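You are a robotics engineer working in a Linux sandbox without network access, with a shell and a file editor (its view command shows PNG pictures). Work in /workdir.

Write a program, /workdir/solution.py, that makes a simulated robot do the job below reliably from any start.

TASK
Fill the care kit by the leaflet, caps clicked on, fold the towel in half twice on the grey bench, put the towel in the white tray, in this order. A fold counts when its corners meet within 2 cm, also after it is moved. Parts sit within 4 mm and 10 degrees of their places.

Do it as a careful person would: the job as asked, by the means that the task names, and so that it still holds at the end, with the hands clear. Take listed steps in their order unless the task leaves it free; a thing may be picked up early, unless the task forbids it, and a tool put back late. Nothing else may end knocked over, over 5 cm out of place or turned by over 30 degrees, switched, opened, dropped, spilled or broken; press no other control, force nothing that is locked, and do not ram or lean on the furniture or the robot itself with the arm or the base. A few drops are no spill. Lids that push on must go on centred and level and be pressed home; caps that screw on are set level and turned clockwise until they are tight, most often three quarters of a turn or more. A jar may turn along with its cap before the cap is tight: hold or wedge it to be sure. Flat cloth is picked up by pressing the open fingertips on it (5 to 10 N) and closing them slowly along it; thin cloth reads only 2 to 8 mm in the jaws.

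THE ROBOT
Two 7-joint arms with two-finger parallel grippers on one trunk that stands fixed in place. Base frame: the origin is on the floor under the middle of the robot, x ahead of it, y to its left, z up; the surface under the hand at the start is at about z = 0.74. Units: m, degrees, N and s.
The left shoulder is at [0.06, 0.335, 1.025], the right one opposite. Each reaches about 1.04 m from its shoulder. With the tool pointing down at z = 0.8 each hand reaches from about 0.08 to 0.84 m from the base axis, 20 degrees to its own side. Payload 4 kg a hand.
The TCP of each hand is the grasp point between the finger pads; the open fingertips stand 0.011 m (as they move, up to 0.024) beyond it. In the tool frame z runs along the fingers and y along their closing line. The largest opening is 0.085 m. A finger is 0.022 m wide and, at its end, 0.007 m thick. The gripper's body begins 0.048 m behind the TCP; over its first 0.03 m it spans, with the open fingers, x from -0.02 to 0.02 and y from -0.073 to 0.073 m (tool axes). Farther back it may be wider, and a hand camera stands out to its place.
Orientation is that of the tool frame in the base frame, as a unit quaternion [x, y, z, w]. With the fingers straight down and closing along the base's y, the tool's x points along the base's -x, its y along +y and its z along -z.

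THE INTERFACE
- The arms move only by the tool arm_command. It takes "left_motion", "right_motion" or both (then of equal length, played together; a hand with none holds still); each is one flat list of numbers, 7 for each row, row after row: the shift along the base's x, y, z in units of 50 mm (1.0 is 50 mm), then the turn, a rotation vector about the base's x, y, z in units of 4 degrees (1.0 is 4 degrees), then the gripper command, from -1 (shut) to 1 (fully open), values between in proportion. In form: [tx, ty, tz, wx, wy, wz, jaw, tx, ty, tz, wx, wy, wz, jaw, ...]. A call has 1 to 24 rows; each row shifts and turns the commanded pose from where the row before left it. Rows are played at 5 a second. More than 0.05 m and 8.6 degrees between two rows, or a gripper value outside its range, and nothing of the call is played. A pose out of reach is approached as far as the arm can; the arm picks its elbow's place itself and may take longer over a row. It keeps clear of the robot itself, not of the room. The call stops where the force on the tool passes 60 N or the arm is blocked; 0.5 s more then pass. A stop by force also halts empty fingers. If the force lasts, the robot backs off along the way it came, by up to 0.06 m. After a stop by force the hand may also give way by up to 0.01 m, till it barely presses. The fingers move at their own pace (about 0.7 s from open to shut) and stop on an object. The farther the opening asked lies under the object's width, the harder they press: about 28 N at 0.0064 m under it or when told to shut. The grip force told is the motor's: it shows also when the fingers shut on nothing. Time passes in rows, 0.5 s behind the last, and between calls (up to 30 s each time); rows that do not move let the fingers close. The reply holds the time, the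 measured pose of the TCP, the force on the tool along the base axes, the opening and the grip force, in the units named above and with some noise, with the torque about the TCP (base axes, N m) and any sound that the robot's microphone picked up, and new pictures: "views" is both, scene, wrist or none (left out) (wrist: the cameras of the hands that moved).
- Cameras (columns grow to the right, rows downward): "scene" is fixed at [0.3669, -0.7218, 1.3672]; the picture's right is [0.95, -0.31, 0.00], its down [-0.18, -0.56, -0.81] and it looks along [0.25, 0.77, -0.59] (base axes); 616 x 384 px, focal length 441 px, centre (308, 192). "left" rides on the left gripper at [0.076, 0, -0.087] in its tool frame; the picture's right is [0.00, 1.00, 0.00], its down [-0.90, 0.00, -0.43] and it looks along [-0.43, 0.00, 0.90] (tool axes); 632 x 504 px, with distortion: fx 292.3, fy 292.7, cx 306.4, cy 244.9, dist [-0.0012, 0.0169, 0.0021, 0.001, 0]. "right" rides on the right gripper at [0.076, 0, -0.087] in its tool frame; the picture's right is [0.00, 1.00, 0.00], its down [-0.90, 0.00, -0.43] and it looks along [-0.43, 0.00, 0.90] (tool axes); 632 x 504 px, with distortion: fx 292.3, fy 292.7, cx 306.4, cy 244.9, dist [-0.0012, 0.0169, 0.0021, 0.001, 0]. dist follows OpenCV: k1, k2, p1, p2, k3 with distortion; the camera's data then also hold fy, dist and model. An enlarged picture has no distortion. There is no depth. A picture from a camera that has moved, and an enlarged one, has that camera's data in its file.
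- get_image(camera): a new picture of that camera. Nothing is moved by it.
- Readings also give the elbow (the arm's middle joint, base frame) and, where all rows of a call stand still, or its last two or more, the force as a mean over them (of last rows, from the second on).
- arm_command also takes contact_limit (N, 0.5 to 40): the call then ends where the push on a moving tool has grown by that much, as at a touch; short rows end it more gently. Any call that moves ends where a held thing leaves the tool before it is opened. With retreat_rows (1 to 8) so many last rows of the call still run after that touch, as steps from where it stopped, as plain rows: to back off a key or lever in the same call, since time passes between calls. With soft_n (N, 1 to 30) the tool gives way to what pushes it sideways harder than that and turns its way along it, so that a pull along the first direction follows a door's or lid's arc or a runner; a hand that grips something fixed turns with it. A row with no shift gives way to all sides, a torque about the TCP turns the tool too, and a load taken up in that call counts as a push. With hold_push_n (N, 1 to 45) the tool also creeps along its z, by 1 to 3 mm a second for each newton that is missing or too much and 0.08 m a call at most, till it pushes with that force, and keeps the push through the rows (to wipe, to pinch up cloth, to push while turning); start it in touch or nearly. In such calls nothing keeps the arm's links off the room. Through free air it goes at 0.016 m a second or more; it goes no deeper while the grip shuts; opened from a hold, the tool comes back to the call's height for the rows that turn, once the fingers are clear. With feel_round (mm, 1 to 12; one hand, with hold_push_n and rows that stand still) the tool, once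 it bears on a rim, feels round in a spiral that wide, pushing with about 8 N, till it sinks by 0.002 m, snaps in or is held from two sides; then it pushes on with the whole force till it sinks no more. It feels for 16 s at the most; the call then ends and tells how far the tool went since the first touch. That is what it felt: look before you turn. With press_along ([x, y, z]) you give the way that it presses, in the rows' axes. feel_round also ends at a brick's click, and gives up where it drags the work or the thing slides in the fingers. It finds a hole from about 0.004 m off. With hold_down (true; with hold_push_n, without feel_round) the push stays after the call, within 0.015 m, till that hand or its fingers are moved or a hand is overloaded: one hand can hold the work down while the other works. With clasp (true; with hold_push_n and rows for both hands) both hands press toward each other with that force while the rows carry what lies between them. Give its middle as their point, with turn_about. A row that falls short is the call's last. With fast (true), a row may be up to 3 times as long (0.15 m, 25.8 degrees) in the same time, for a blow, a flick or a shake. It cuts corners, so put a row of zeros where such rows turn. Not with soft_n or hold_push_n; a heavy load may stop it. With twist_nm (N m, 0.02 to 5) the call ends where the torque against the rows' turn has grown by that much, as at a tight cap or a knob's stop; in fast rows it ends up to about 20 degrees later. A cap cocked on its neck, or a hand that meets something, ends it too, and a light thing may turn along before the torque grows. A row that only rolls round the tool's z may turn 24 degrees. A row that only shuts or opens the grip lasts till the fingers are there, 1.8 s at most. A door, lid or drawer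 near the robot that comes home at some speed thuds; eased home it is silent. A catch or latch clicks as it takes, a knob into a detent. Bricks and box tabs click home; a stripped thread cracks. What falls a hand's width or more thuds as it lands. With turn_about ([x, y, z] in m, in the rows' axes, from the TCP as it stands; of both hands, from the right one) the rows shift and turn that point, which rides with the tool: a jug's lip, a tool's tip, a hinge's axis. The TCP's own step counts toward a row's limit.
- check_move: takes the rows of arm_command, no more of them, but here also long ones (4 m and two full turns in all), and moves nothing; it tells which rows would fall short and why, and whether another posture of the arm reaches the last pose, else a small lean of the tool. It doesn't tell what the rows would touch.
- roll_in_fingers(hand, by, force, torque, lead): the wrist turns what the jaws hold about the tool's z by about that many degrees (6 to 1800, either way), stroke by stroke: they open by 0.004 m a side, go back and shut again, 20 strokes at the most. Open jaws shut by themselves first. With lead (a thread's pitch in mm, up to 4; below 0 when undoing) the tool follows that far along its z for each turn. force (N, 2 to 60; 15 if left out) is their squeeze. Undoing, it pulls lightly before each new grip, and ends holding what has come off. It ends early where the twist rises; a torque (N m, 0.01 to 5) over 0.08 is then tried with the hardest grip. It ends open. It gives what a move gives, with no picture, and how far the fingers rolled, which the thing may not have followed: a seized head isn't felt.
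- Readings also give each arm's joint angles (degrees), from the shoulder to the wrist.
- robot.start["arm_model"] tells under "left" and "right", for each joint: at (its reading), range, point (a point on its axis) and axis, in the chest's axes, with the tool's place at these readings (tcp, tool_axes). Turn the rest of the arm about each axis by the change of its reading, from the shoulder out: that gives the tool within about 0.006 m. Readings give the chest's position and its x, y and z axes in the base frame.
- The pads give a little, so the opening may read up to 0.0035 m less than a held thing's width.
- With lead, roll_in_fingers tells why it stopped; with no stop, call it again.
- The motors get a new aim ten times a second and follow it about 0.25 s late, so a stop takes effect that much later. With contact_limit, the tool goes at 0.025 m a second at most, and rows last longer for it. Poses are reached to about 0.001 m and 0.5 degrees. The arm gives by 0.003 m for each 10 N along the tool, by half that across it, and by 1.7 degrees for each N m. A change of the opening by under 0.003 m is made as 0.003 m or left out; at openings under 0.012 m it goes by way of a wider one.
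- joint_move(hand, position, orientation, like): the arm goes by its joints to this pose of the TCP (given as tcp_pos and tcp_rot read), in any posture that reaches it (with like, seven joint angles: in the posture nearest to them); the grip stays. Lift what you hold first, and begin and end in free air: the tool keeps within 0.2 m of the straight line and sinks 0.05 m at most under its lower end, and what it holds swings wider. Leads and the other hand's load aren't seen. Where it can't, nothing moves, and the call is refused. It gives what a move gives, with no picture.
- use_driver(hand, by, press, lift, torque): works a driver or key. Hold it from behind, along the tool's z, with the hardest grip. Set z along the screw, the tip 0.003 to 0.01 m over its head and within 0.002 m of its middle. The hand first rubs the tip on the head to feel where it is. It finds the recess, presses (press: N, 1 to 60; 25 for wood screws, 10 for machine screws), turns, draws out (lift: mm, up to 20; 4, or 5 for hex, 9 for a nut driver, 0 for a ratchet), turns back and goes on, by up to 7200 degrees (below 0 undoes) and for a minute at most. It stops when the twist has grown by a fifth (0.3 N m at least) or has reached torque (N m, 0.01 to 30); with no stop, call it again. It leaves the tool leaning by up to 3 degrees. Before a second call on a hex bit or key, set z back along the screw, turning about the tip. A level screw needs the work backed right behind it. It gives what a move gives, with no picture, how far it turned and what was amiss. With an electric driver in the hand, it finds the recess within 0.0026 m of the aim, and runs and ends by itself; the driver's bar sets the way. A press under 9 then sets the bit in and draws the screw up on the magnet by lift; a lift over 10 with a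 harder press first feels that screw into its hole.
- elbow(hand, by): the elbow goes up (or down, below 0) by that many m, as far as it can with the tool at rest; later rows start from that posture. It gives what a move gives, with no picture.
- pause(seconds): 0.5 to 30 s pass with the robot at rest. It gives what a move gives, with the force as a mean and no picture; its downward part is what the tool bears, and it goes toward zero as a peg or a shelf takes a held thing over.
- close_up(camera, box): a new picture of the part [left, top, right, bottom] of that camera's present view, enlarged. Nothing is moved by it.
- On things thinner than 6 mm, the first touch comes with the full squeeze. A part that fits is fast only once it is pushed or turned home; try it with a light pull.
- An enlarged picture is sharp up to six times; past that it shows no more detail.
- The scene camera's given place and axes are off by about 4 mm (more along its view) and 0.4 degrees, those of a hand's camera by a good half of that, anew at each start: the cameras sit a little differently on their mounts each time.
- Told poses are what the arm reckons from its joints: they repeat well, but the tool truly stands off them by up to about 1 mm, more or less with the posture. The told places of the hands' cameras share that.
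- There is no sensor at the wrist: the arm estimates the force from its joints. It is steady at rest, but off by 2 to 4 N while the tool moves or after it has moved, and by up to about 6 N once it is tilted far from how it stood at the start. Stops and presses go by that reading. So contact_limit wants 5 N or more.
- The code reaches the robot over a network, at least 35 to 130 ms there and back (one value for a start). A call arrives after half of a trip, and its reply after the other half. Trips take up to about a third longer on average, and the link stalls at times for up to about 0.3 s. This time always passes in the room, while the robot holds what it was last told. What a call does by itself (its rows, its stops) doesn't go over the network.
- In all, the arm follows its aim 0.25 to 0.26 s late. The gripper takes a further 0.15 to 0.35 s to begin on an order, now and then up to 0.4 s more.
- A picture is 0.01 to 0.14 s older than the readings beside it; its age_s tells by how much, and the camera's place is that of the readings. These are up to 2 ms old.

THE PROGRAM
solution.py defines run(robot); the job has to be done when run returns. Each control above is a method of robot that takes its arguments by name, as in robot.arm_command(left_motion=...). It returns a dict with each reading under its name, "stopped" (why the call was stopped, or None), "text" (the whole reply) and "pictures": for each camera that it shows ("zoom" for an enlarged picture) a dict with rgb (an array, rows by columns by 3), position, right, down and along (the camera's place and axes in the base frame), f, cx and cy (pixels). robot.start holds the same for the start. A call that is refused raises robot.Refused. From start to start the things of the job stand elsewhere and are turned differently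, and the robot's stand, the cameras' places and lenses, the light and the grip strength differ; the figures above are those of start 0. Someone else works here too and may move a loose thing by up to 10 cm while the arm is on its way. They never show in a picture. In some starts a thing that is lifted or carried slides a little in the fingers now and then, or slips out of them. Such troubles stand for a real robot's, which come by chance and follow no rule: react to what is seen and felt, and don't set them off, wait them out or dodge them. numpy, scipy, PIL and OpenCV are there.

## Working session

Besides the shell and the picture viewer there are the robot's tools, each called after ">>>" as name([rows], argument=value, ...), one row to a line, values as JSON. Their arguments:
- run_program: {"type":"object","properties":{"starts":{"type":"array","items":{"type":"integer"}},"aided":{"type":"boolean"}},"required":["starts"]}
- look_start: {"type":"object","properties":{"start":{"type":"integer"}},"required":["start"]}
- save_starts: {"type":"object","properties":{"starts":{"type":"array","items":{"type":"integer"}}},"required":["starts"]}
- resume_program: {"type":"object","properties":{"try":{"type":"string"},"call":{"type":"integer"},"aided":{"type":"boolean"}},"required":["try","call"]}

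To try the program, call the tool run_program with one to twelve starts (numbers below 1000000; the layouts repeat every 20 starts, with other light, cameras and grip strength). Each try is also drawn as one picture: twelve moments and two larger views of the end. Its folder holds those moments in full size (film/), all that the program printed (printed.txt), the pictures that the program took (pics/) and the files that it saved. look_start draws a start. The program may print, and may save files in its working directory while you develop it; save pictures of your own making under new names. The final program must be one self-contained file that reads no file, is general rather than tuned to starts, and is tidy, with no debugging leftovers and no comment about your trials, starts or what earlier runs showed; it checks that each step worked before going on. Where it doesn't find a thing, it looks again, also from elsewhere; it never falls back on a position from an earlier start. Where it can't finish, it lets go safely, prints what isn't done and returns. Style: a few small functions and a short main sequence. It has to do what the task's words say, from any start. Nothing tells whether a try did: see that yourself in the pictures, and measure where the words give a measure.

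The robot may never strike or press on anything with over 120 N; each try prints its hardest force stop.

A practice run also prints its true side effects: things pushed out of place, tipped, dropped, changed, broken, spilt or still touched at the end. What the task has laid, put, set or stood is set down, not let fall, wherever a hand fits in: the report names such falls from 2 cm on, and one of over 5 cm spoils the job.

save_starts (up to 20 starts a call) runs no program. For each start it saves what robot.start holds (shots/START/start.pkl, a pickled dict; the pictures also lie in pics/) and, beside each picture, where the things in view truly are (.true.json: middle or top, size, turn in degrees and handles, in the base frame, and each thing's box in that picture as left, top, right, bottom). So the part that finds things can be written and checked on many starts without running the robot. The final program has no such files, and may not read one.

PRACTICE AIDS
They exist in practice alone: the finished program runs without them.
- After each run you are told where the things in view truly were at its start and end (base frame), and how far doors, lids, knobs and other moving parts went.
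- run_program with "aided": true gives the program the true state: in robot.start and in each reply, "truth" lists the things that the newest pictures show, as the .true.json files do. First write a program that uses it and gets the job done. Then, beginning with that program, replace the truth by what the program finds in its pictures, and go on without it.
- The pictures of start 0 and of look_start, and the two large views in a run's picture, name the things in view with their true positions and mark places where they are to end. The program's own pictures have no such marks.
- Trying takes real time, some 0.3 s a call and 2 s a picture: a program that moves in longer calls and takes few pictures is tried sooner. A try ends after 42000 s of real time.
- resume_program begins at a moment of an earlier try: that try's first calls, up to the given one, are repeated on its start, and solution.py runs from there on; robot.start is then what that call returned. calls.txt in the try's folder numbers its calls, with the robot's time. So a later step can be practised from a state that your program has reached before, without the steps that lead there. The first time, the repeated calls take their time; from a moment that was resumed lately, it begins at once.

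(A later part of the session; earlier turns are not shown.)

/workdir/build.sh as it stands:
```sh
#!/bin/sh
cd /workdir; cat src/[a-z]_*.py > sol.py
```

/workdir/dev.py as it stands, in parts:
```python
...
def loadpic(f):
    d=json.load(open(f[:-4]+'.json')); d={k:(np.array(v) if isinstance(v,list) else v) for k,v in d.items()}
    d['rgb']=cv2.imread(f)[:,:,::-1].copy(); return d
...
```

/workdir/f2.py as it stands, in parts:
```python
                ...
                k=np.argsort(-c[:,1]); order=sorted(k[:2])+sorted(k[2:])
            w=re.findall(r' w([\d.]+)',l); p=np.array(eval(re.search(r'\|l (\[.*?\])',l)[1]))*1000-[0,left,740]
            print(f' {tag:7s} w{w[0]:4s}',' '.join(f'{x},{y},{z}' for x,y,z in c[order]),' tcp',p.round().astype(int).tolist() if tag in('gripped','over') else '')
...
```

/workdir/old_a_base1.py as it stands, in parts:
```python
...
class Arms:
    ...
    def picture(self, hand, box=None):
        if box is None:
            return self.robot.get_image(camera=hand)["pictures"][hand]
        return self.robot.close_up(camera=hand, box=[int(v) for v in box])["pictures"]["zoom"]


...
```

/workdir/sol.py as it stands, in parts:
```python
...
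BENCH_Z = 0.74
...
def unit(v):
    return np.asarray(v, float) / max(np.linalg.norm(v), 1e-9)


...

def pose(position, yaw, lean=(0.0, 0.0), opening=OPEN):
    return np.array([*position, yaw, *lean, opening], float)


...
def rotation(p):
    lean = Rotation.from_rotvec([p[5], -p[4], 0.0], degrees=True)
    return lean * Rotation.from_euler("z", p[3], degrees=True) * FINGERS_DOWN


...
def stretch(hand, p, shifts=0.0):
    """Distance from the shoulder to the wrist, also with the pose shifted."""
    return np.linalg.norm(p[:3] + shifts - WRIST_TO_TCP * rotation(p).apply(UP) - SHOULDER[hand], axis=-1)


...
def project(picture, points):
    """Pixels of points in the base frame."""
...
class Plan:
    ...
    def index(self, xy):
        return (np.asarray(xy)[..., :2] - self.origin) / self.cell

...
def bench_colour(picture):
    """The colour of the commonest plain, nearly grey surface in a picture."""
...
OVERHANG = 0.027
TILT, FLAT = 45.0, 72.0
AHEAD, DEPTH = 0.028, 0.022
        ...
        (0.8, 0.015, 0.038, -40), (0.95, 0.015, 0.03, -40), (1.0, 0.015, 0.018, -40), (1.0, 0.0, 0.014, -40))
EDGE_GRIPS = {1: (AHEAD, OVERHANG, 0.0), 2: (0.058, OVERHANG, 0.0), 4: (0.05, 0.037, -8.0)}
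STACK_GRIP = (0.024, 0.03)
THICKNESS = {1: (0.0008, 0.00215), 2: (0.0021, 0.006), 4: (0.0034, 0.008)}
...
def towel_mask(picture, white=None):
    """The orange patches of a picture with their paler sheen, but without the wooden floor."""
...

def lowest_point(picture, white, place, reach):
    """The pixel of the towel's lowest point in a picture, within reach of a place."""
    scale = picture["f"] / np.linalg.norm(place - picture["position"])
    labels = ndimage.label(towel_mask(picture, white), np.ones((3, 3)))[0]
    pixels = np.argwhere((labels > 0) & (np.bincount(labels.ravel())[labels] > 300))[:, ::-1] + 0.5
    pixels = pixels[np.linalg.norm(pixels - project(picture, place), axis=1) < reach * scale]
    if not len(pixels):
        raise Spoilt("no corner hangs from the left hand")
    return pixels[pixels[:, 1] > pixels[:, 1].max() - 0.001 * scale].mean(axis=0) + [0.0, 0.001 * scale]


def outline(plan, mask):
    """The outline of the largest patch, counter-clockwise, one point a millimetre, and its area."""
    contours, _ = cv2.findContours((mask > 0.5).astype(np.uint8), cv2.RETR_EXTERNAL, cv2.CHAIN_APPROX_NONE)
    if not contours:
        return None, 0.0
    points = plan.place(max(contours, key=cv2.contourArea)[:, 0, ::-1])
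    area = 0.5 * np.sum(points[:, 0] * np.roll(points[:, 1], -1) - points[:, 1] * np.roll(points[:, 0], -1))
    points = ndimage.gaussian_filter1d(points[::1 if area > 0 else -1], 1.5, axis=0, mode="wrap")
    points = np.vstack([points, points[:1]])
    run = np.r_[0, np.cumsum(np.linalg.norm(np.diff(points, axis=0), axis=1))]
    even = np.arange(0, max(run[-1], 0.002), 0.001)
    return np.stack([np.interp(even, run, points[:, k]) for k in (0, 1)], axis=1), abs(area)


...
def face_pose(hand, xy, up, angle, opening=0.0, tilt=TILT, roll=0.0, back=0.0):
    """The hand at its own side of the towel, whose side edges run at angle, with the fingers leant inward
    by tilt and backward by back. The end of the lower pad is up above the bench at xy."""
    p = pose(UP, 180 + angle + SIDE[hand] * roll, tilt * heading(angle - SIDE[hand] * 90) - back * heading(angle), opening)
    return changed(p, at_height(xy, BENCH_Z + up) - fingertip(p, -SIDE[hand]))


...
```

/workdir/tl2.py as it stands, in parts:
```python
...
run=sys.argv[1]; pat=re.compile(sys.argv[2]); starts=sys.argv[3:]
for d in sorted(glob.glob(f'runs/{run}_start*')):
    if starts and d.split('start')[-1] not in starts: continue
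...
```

View /workdir/viz/a.png

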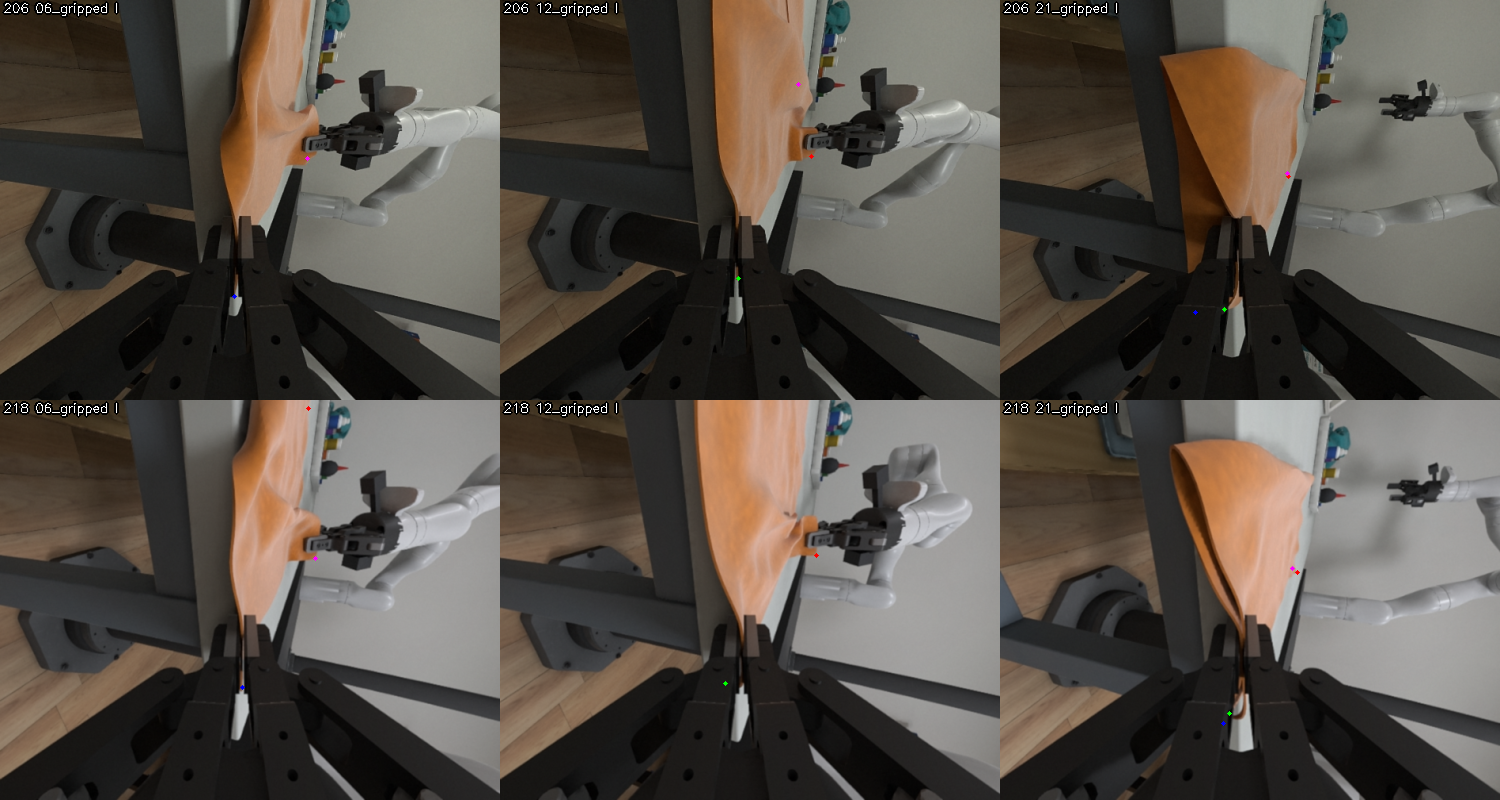

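```bash
cd /workdir && grep -c "short" runs/056_start*/log.txt | tr '\n' ' '; echo; grep -h -B1 "   short" runs/056_start*/log.txt | cut -c1-160; python3 - <<'E'
import json
J=[json.loads(l) for l in open('/workdir/runs/056_start206/joints.jsonl')]
for r in J:
    if 243<r['t']<257 and 'left' in r: print(r['t'],r['rows'],r['stop'],r['left']['p'],r['left']['j'],r['left']['e'],r['text'])
J=[json.loads(l) for l in open('/workdir/runs/056_start218/joints.jsonl')]
for r in J:
    if 254<r['t']<268 and 'left' in r: print(r['t'],r['rows'],r['stop'],r['left']['p'],r['left']['j'],r['left']['e'])
E
```

```text
runs/056_start200/log.txt:0 runs/056_start201/log.txt:0 runs/056_start202/log.txt:0 runs/056_start203/log.txt:0 runs/056_start204/log.txt:0 runs/056_start205/log.txt:0 runs/056_start206/log.txt:1 runs/056_start207/log.txt:0 runs/056_start208/log.txt:0 runs/056_start210/log.txt:0 runs/056_start212/log.txt:0 runs/056_start218/log.txt:0 
   stack err [[-1, -1], [1, -6]]
   short {'left': [-2.0, 65.0, -41.0, 0.0, 1.0, -17.0]}
243.5 3 None [0.483, 0.4406, 0.8344] [-38.6, 38.6, -35.9, 104.2, 29.7, 47.2, -102.4] [0.259, 0.497, 1.356] ['t: 243.5', 'left_tcp_pos: [0.483, 0.4406, 0.8344]']
244.7 3 None [0.4424, 0.4, 0.8923] [-39.5, 28.0, -40.3, 109.4, 22.8, 51.1, -102.3] [0.2049, 0.459, 1.3979] ['t: 244.7', 'left_tcp_pos: [0.4424, 0.4, 0.8923]']
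246.7 6 None [0.4425, 0.1694, 0.8925] [-5.3, 31.0, -40.1, 104.6, 24.0, 53.4, -135.6] [0.2719, 0.3559, 1.388] ['t: 246.7', 'left_tcp_pos: [0.4425, 0.1694, 0.8925]']
252.7 23 None [0.4795, 0.5289, 0.7415] [-62.1, 110.1, -69.3, 27.5, 8.4, 117.7, 32.2] [0.2379, 0.685, 0.8861] ['t: 252.7', 'left_tcp_pos: [0.4795, 0.5289, 0.7415]']
253.5 15 None [0.4797, 0.5289, 0.7418] [-62.1, 110.0, -69.3, 27.6, 8.4, 117.6, 32.2] [0.238, 0.686, 0.8859] ['t: 253.5', 'left_tcp_pos: [0.4797, 0.5289, 0.7418]']
255.2 5 None [0.4812, 0.4643, 0.7825] [-70.6, 95.3, -67.6, 64.6, 13.9, 88.6, 23.3] [0.1909, 0.7291, 0.9919] ['t: 255.2', 'left_tcp_pos: [0.4812, 0.4643, 0.7825]']
254.6 3 None [0.3978, 0.3987, 0.8909] [-32.3, 19.9, -26.3, 117.6, 12.4, 45.2, -91.3] [0.176, 0.4102, 1.4211]
256.4 6 None [0.3973, 0.1685, 0.8898] [3.9, 23.8, -28.5, 112.5, 15.0, 47.6, -130.5] [0.2272, 0.325, 1.4108]
262.5 23 None [0.4357, 0.5291, 0.7389] [-68.8, 109.4, -65.7, 37.4, 8.7, 115.0, 33.7] [0.195, 0.7051, 0.8899]
266.3 15 None [0.4358, 0.4642, 0.7821] [-76.8, 94.0, -66.0, 73.2, 14.8, 85.7, 24.1] [0.1471, 0.7409, 1.0009]
```

```bash
cd /workdir && cat > t23.py <<'E'
import json,pickle,numpy as np,kin
from sol import *
st=pickle.load(open('shots/6/start.pkl','rb')); A=kin.Arm(st,'left'); print(np.degrees(A.lim).round().tolist())
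A.lim[5]=np.radians([-150,150])
q0=np.radians([-62.1,110.1,-69.3,27.5,8.4,117.7,32.2])
for left in (0.4595,0.409):
  for x in (0.436,0.46,0.48,0.5,0.52):
    out=[]
    for angle in (0,5,10):
        r=[]
        for o,up,tilt in ((0.065,0.03,72),(0.055,-0.04,90),(0.004,-0.04,100),(0.011,-0.01,100)):
            p=face_pose('left',np.array([x,left+o]),up,angle,0.078,tilt); q,e=A.ik(p[:3],rotation(p),q0,200)
            r.append(f"{np.degrees(q[5]):.0f}/{stretch('left',p)*1000:.0f}")
        out.append(f'{angle}: '+' '.join(r))
    print(left,x,' | '.join(out))
E
python3 t23.py
```

```text
[[-175.0, 175.0], [-126.0, 126.0], [-175.0, 175.0], [2.0, 145.0], [-175.0, 175.0], [-117.0, 117.0], [-175.0, 175.0]]
0.4595 0.436 0: 97/625 115/690 113/682 112/672 | 5: 92/609 108/674 107/666 106/656 | 10: 86/592 102/658 101/649 100/639
0.4595 0.46 0: 99/640 117/704 116/695 114/686 | 5: 93/623 110/687 109/679 107/669 | 10: 87/606 103/670 102/661 101/651
0.4595 0.48 0: 100/653 121/715 118/707 116/698 | 5: 94/635 112/698 110/690 109/680 | 10: 88/617 104/680 103/672 102/662
0.4595 0.5 0: 102/666 126/727 122/719 119/710 | 5: 95/648 115/709 113/701 111/692 | 10: 89/629 106/691 105/683 103/673
0.4595 0.52 0: 104/679 132/739 130/732 124/723 | 5: 97/661 119/721 116/713 113/704 | 10: 90/642 108/702 107/694 105/685
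0.409 0.436 0: 88/587 103/654 103/649 102/639 | 5: 83/570 97/638 97/633 96/621 | 10: 77/552 92/620 91/615 90/604
0.409 0.46 0: 89/602 105/668 105/664 103/653 | 5: 83/585 99/651 98/646 97/635 | 10: 78/566 92/633 92/628 91/617
0.409 0.48 0: 90/616 107/681 106/676 105/665 | 5: 84/598 100/663 100/658 98/647 | 10: 78/579 93/644 93/639 92/628
0.409 0.5 0: 92/630 109/693 109/688 107/678 | 5: 85/611 102/675 101/670 100/659 | 10: 79/592 94/655 94/651 93/640
0.409 0.52 0: 93/644 112/706 111/701 109/691 | 5: 87/625 104/687 103/682 102/672 | 10: 80/605 96/667 96/663 94/652
```

```bash
cd /workdir && python3 - <<'E'
import re
def sub(f,a,b):
    s=open(f).read(); assert s.count(a)==1,(f,a,s.count(a)); open(f,'w').write(s.replace(a,b))
c,d='src/c_towel.py','src/d_fold.py'
sub(c,"EDGE_GRIPS = {1: (AHEAD, OVERHANG, 0.0), 2: (0.058, OVERHANG, 0.0), 4: (0.05, 0.037, -8.0)}\nSTACK_GRIP = (0.024, 0.03)",
      "LIFT = ((0.0, 0.02, FLAT, 0), (0.1, 0.08, 45, 0), (0.35, 0.17, 12, 15), (0.6, 0.23, -4, 50), (1.0, 0.25, -10, 90))\n"
      "EDGE_GRIPS = {1: (0.036, OVERHANG, 0.0), 2: (0.058, OVERHANG, 0.0), 4: (0.045, 0.037, -8.0)}\nSTACK_GRIP = (0.024, 0.027)")
s=open(c).read()
i=s.index('def lowest_point'); j=s.index('def outline')
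s=s[:i]+'''def free_tip(picture, white, place, reach):
    """The pixel of the towel's outermost point toward the picture's lower left, within reach of a place, or None."""
    scale, way = picture["f"] / np.linalg.norm(place - picture["position"]), unit([-0.6, 1.0])
    labels = ndimage.label(towel_mask(picture, white), np.ones((3, 3)))[0]
    pixels = np.argwhere((labels > 0) & (np.bincount(labels.ravel())[labels] > 300))[:, ::-1] + 0.5
    pixels = pixels[np.linalg.norm(pixels - project(picture, place), axis=1) < reach * scale]
    if not len(pixels):
        return None
    return pixels[pixels @ way > (pixels @ way).max() - 0.001 * scale].mean(axis=0) + 0.001 * scale * way


'''+s[j:]
open(c,'w').write(s)
E
./build.sh; cat > t24.py <<'E'
import glob,re,ast,numpy as np,cv2,dev,sol
from sol import *
sol.print=lambda *a:None
tiles=[]
for run in ('056','053','052'):
  for dd in sorted(glob.glob(f'runs/{run}_start*')):
    L=open(dd+'/log.txt').read().split('\n')
    fl=[(l,np.array(ast.literal_eval(L[i+1].strip().split(']]')[0]+']]'))) for i,l in enumerate(L) if l.startswith('flank ')]
    zs=[]
    for z in sorted(glob.glob(dd+'/pics/*_zoom.png')):
        n=int(z.split('/')[-1][:3]); w=[f for k in (1,2) for f in glob.glob(dd+f'/pics/{n-k:03d}_right.png')]
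        if w:
            zp,wp=dev.loadpic(z),dev.loadpic(w[0])
            if np.linalg.norm(zp['position']-wp['position'])<1e-3: zs.append(wp)
    if len(zs)!=len(fl): print(dd,'mismatch',len(zs),len(fl)); continue
    out=[]
    for wp,(l,c) in zip(zs,fl):
        c=c/1000+[0,0,.74]; lp=np.array(ast.literal_eval(re.search(r'\|l (\[.*?\])',l)[1])); k=(c[:,0]+c[:,1]).argmin()
        exp=lp+[-0.04,-0.062,0]; exp[2]=BENCH_Z+0.068
        px=free_tip(wp,bench_colour(wp),exp,0.062); t=project(wp,c[k])
        e=99 if px is None else np.linalg.norm(px-t)/wp['f']*np.linalg.norm(c[k]-wp['position'])*1000
        out.append(f"{e:.0f}"+(f"(z{(c[k,2]-.74)*1000:.0f})" if e>6 or c[k,2]>.83 else ''))
        if e>7 or c[k,2]>.83:
            im=wp['rgb'][:,:,::-1].copy(); u=project(wp,exp); cv2.circle(im,tuple(u.astype(int).tolist()),int(0.062*wp['f']/np.linalg.norm(exp-wp['position'])),(255,255,255),1)
            cv2.circle(im,tuple(t.astype(int).tolist()),3,(0,255,0),-1)
            if px is not None: cv2.circle(im,tuple(px.astype(int).tolist()),3,(255,0,0),-1)
            im=im[:320,120:520].copy(); cv2.putText(im,dd[5:],(3,14),0,0.5,(255,255,255),1); tiles.append(im)
    print(dd[5:],*out)
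tiles=tiles[:12]
while len(tiles)%4: tiles.append(tiles[0]*0)
cv2.imwrite('viz/a.png',np.vstack([np.hstack(tiles[i:i+4]) for i in range(0,len(tiles),4)]))
E
python3 t24.py
```

```text
056_start200 58(z79) 6(z79) 11(z51) 54(z51)
056_start201 2 4 3 1
056_start202 1 2 3 1
056_start203 3 2 99(z107)
056_start204 4 5 4 4
056_start205 5 3 2 2
056_start206 8(z53) 9(z53) 2 2
056_start207 0 1 1(z102)
056_start208 1 0 1 1
056_start210 2 2 4 3
056_start212 4 3 5 4
056_start218 0 1 2 1
053_start180
053_start181 1 2
053_start182 0 1
053_start183
053_start184 1 1
053_start189 1 2
053_start193 1 2
053_start194
053_start195 7(z51) 9(z51)
053_start196 3 3
053_start197
053_start199 2 1
052_start160 5 6
052_start161 1 2
052_start162 2 3
052_start165 2 4
052_start166 7(z60) 6
052_start167 2 3
052_start168 3 2
052_start169 3 2
052_start170 21(z54) 26(z54)
052_start172 2 2
052_start178 2 2
052_start179 25(z41) 31(z41)
```

View /workdir/viz/a.png

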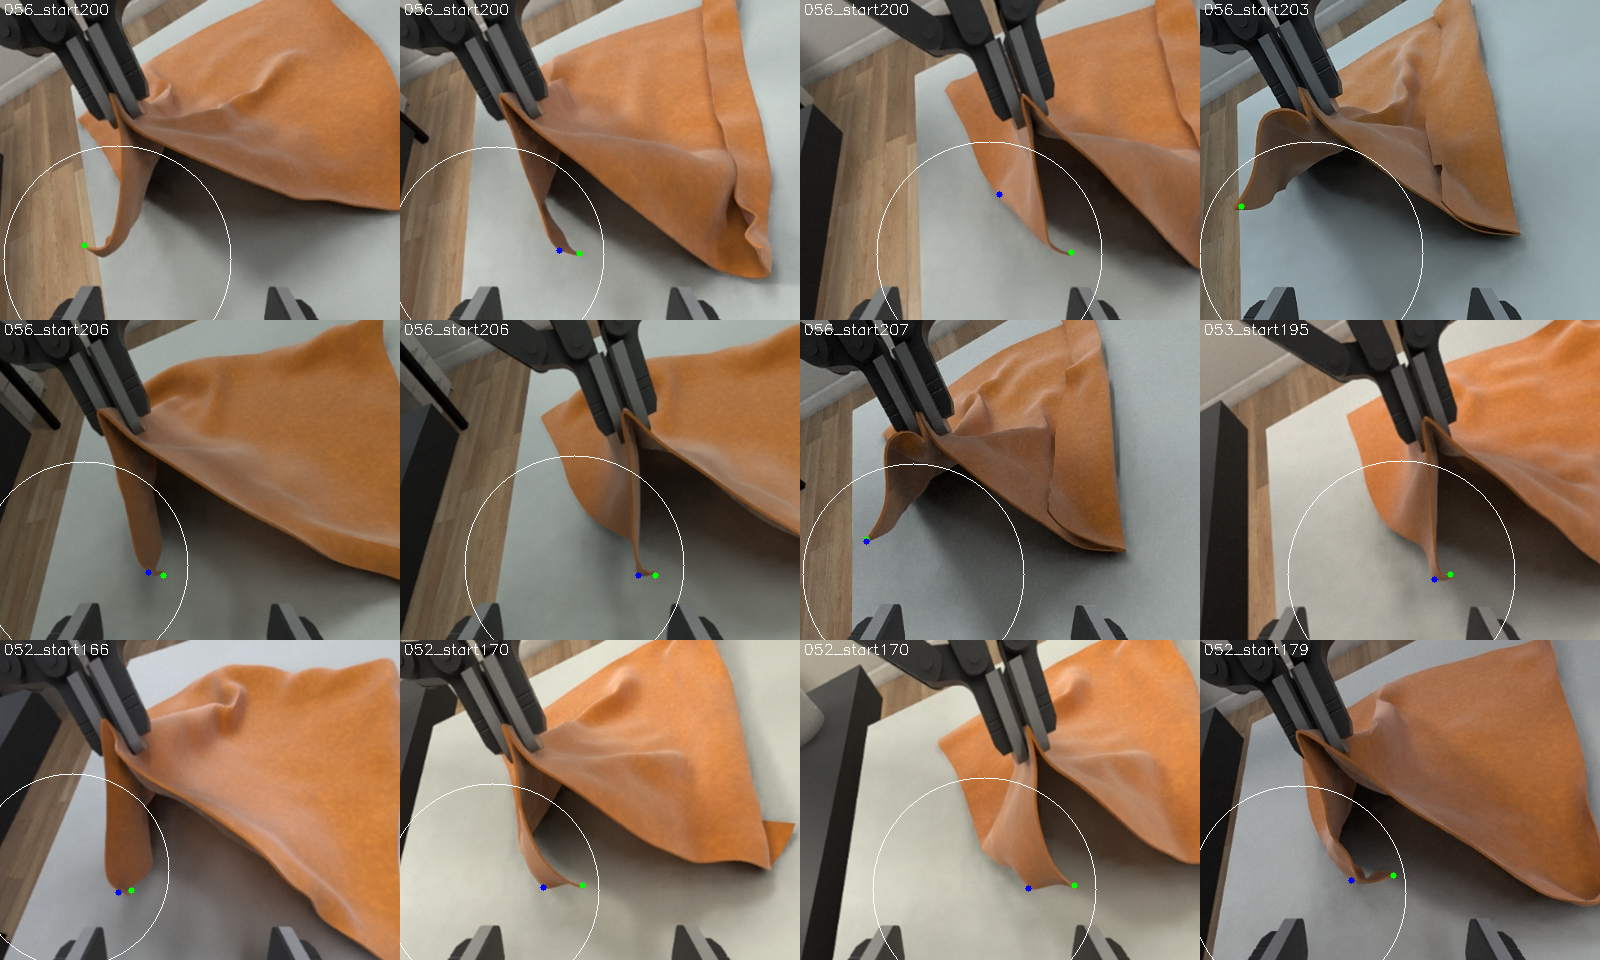

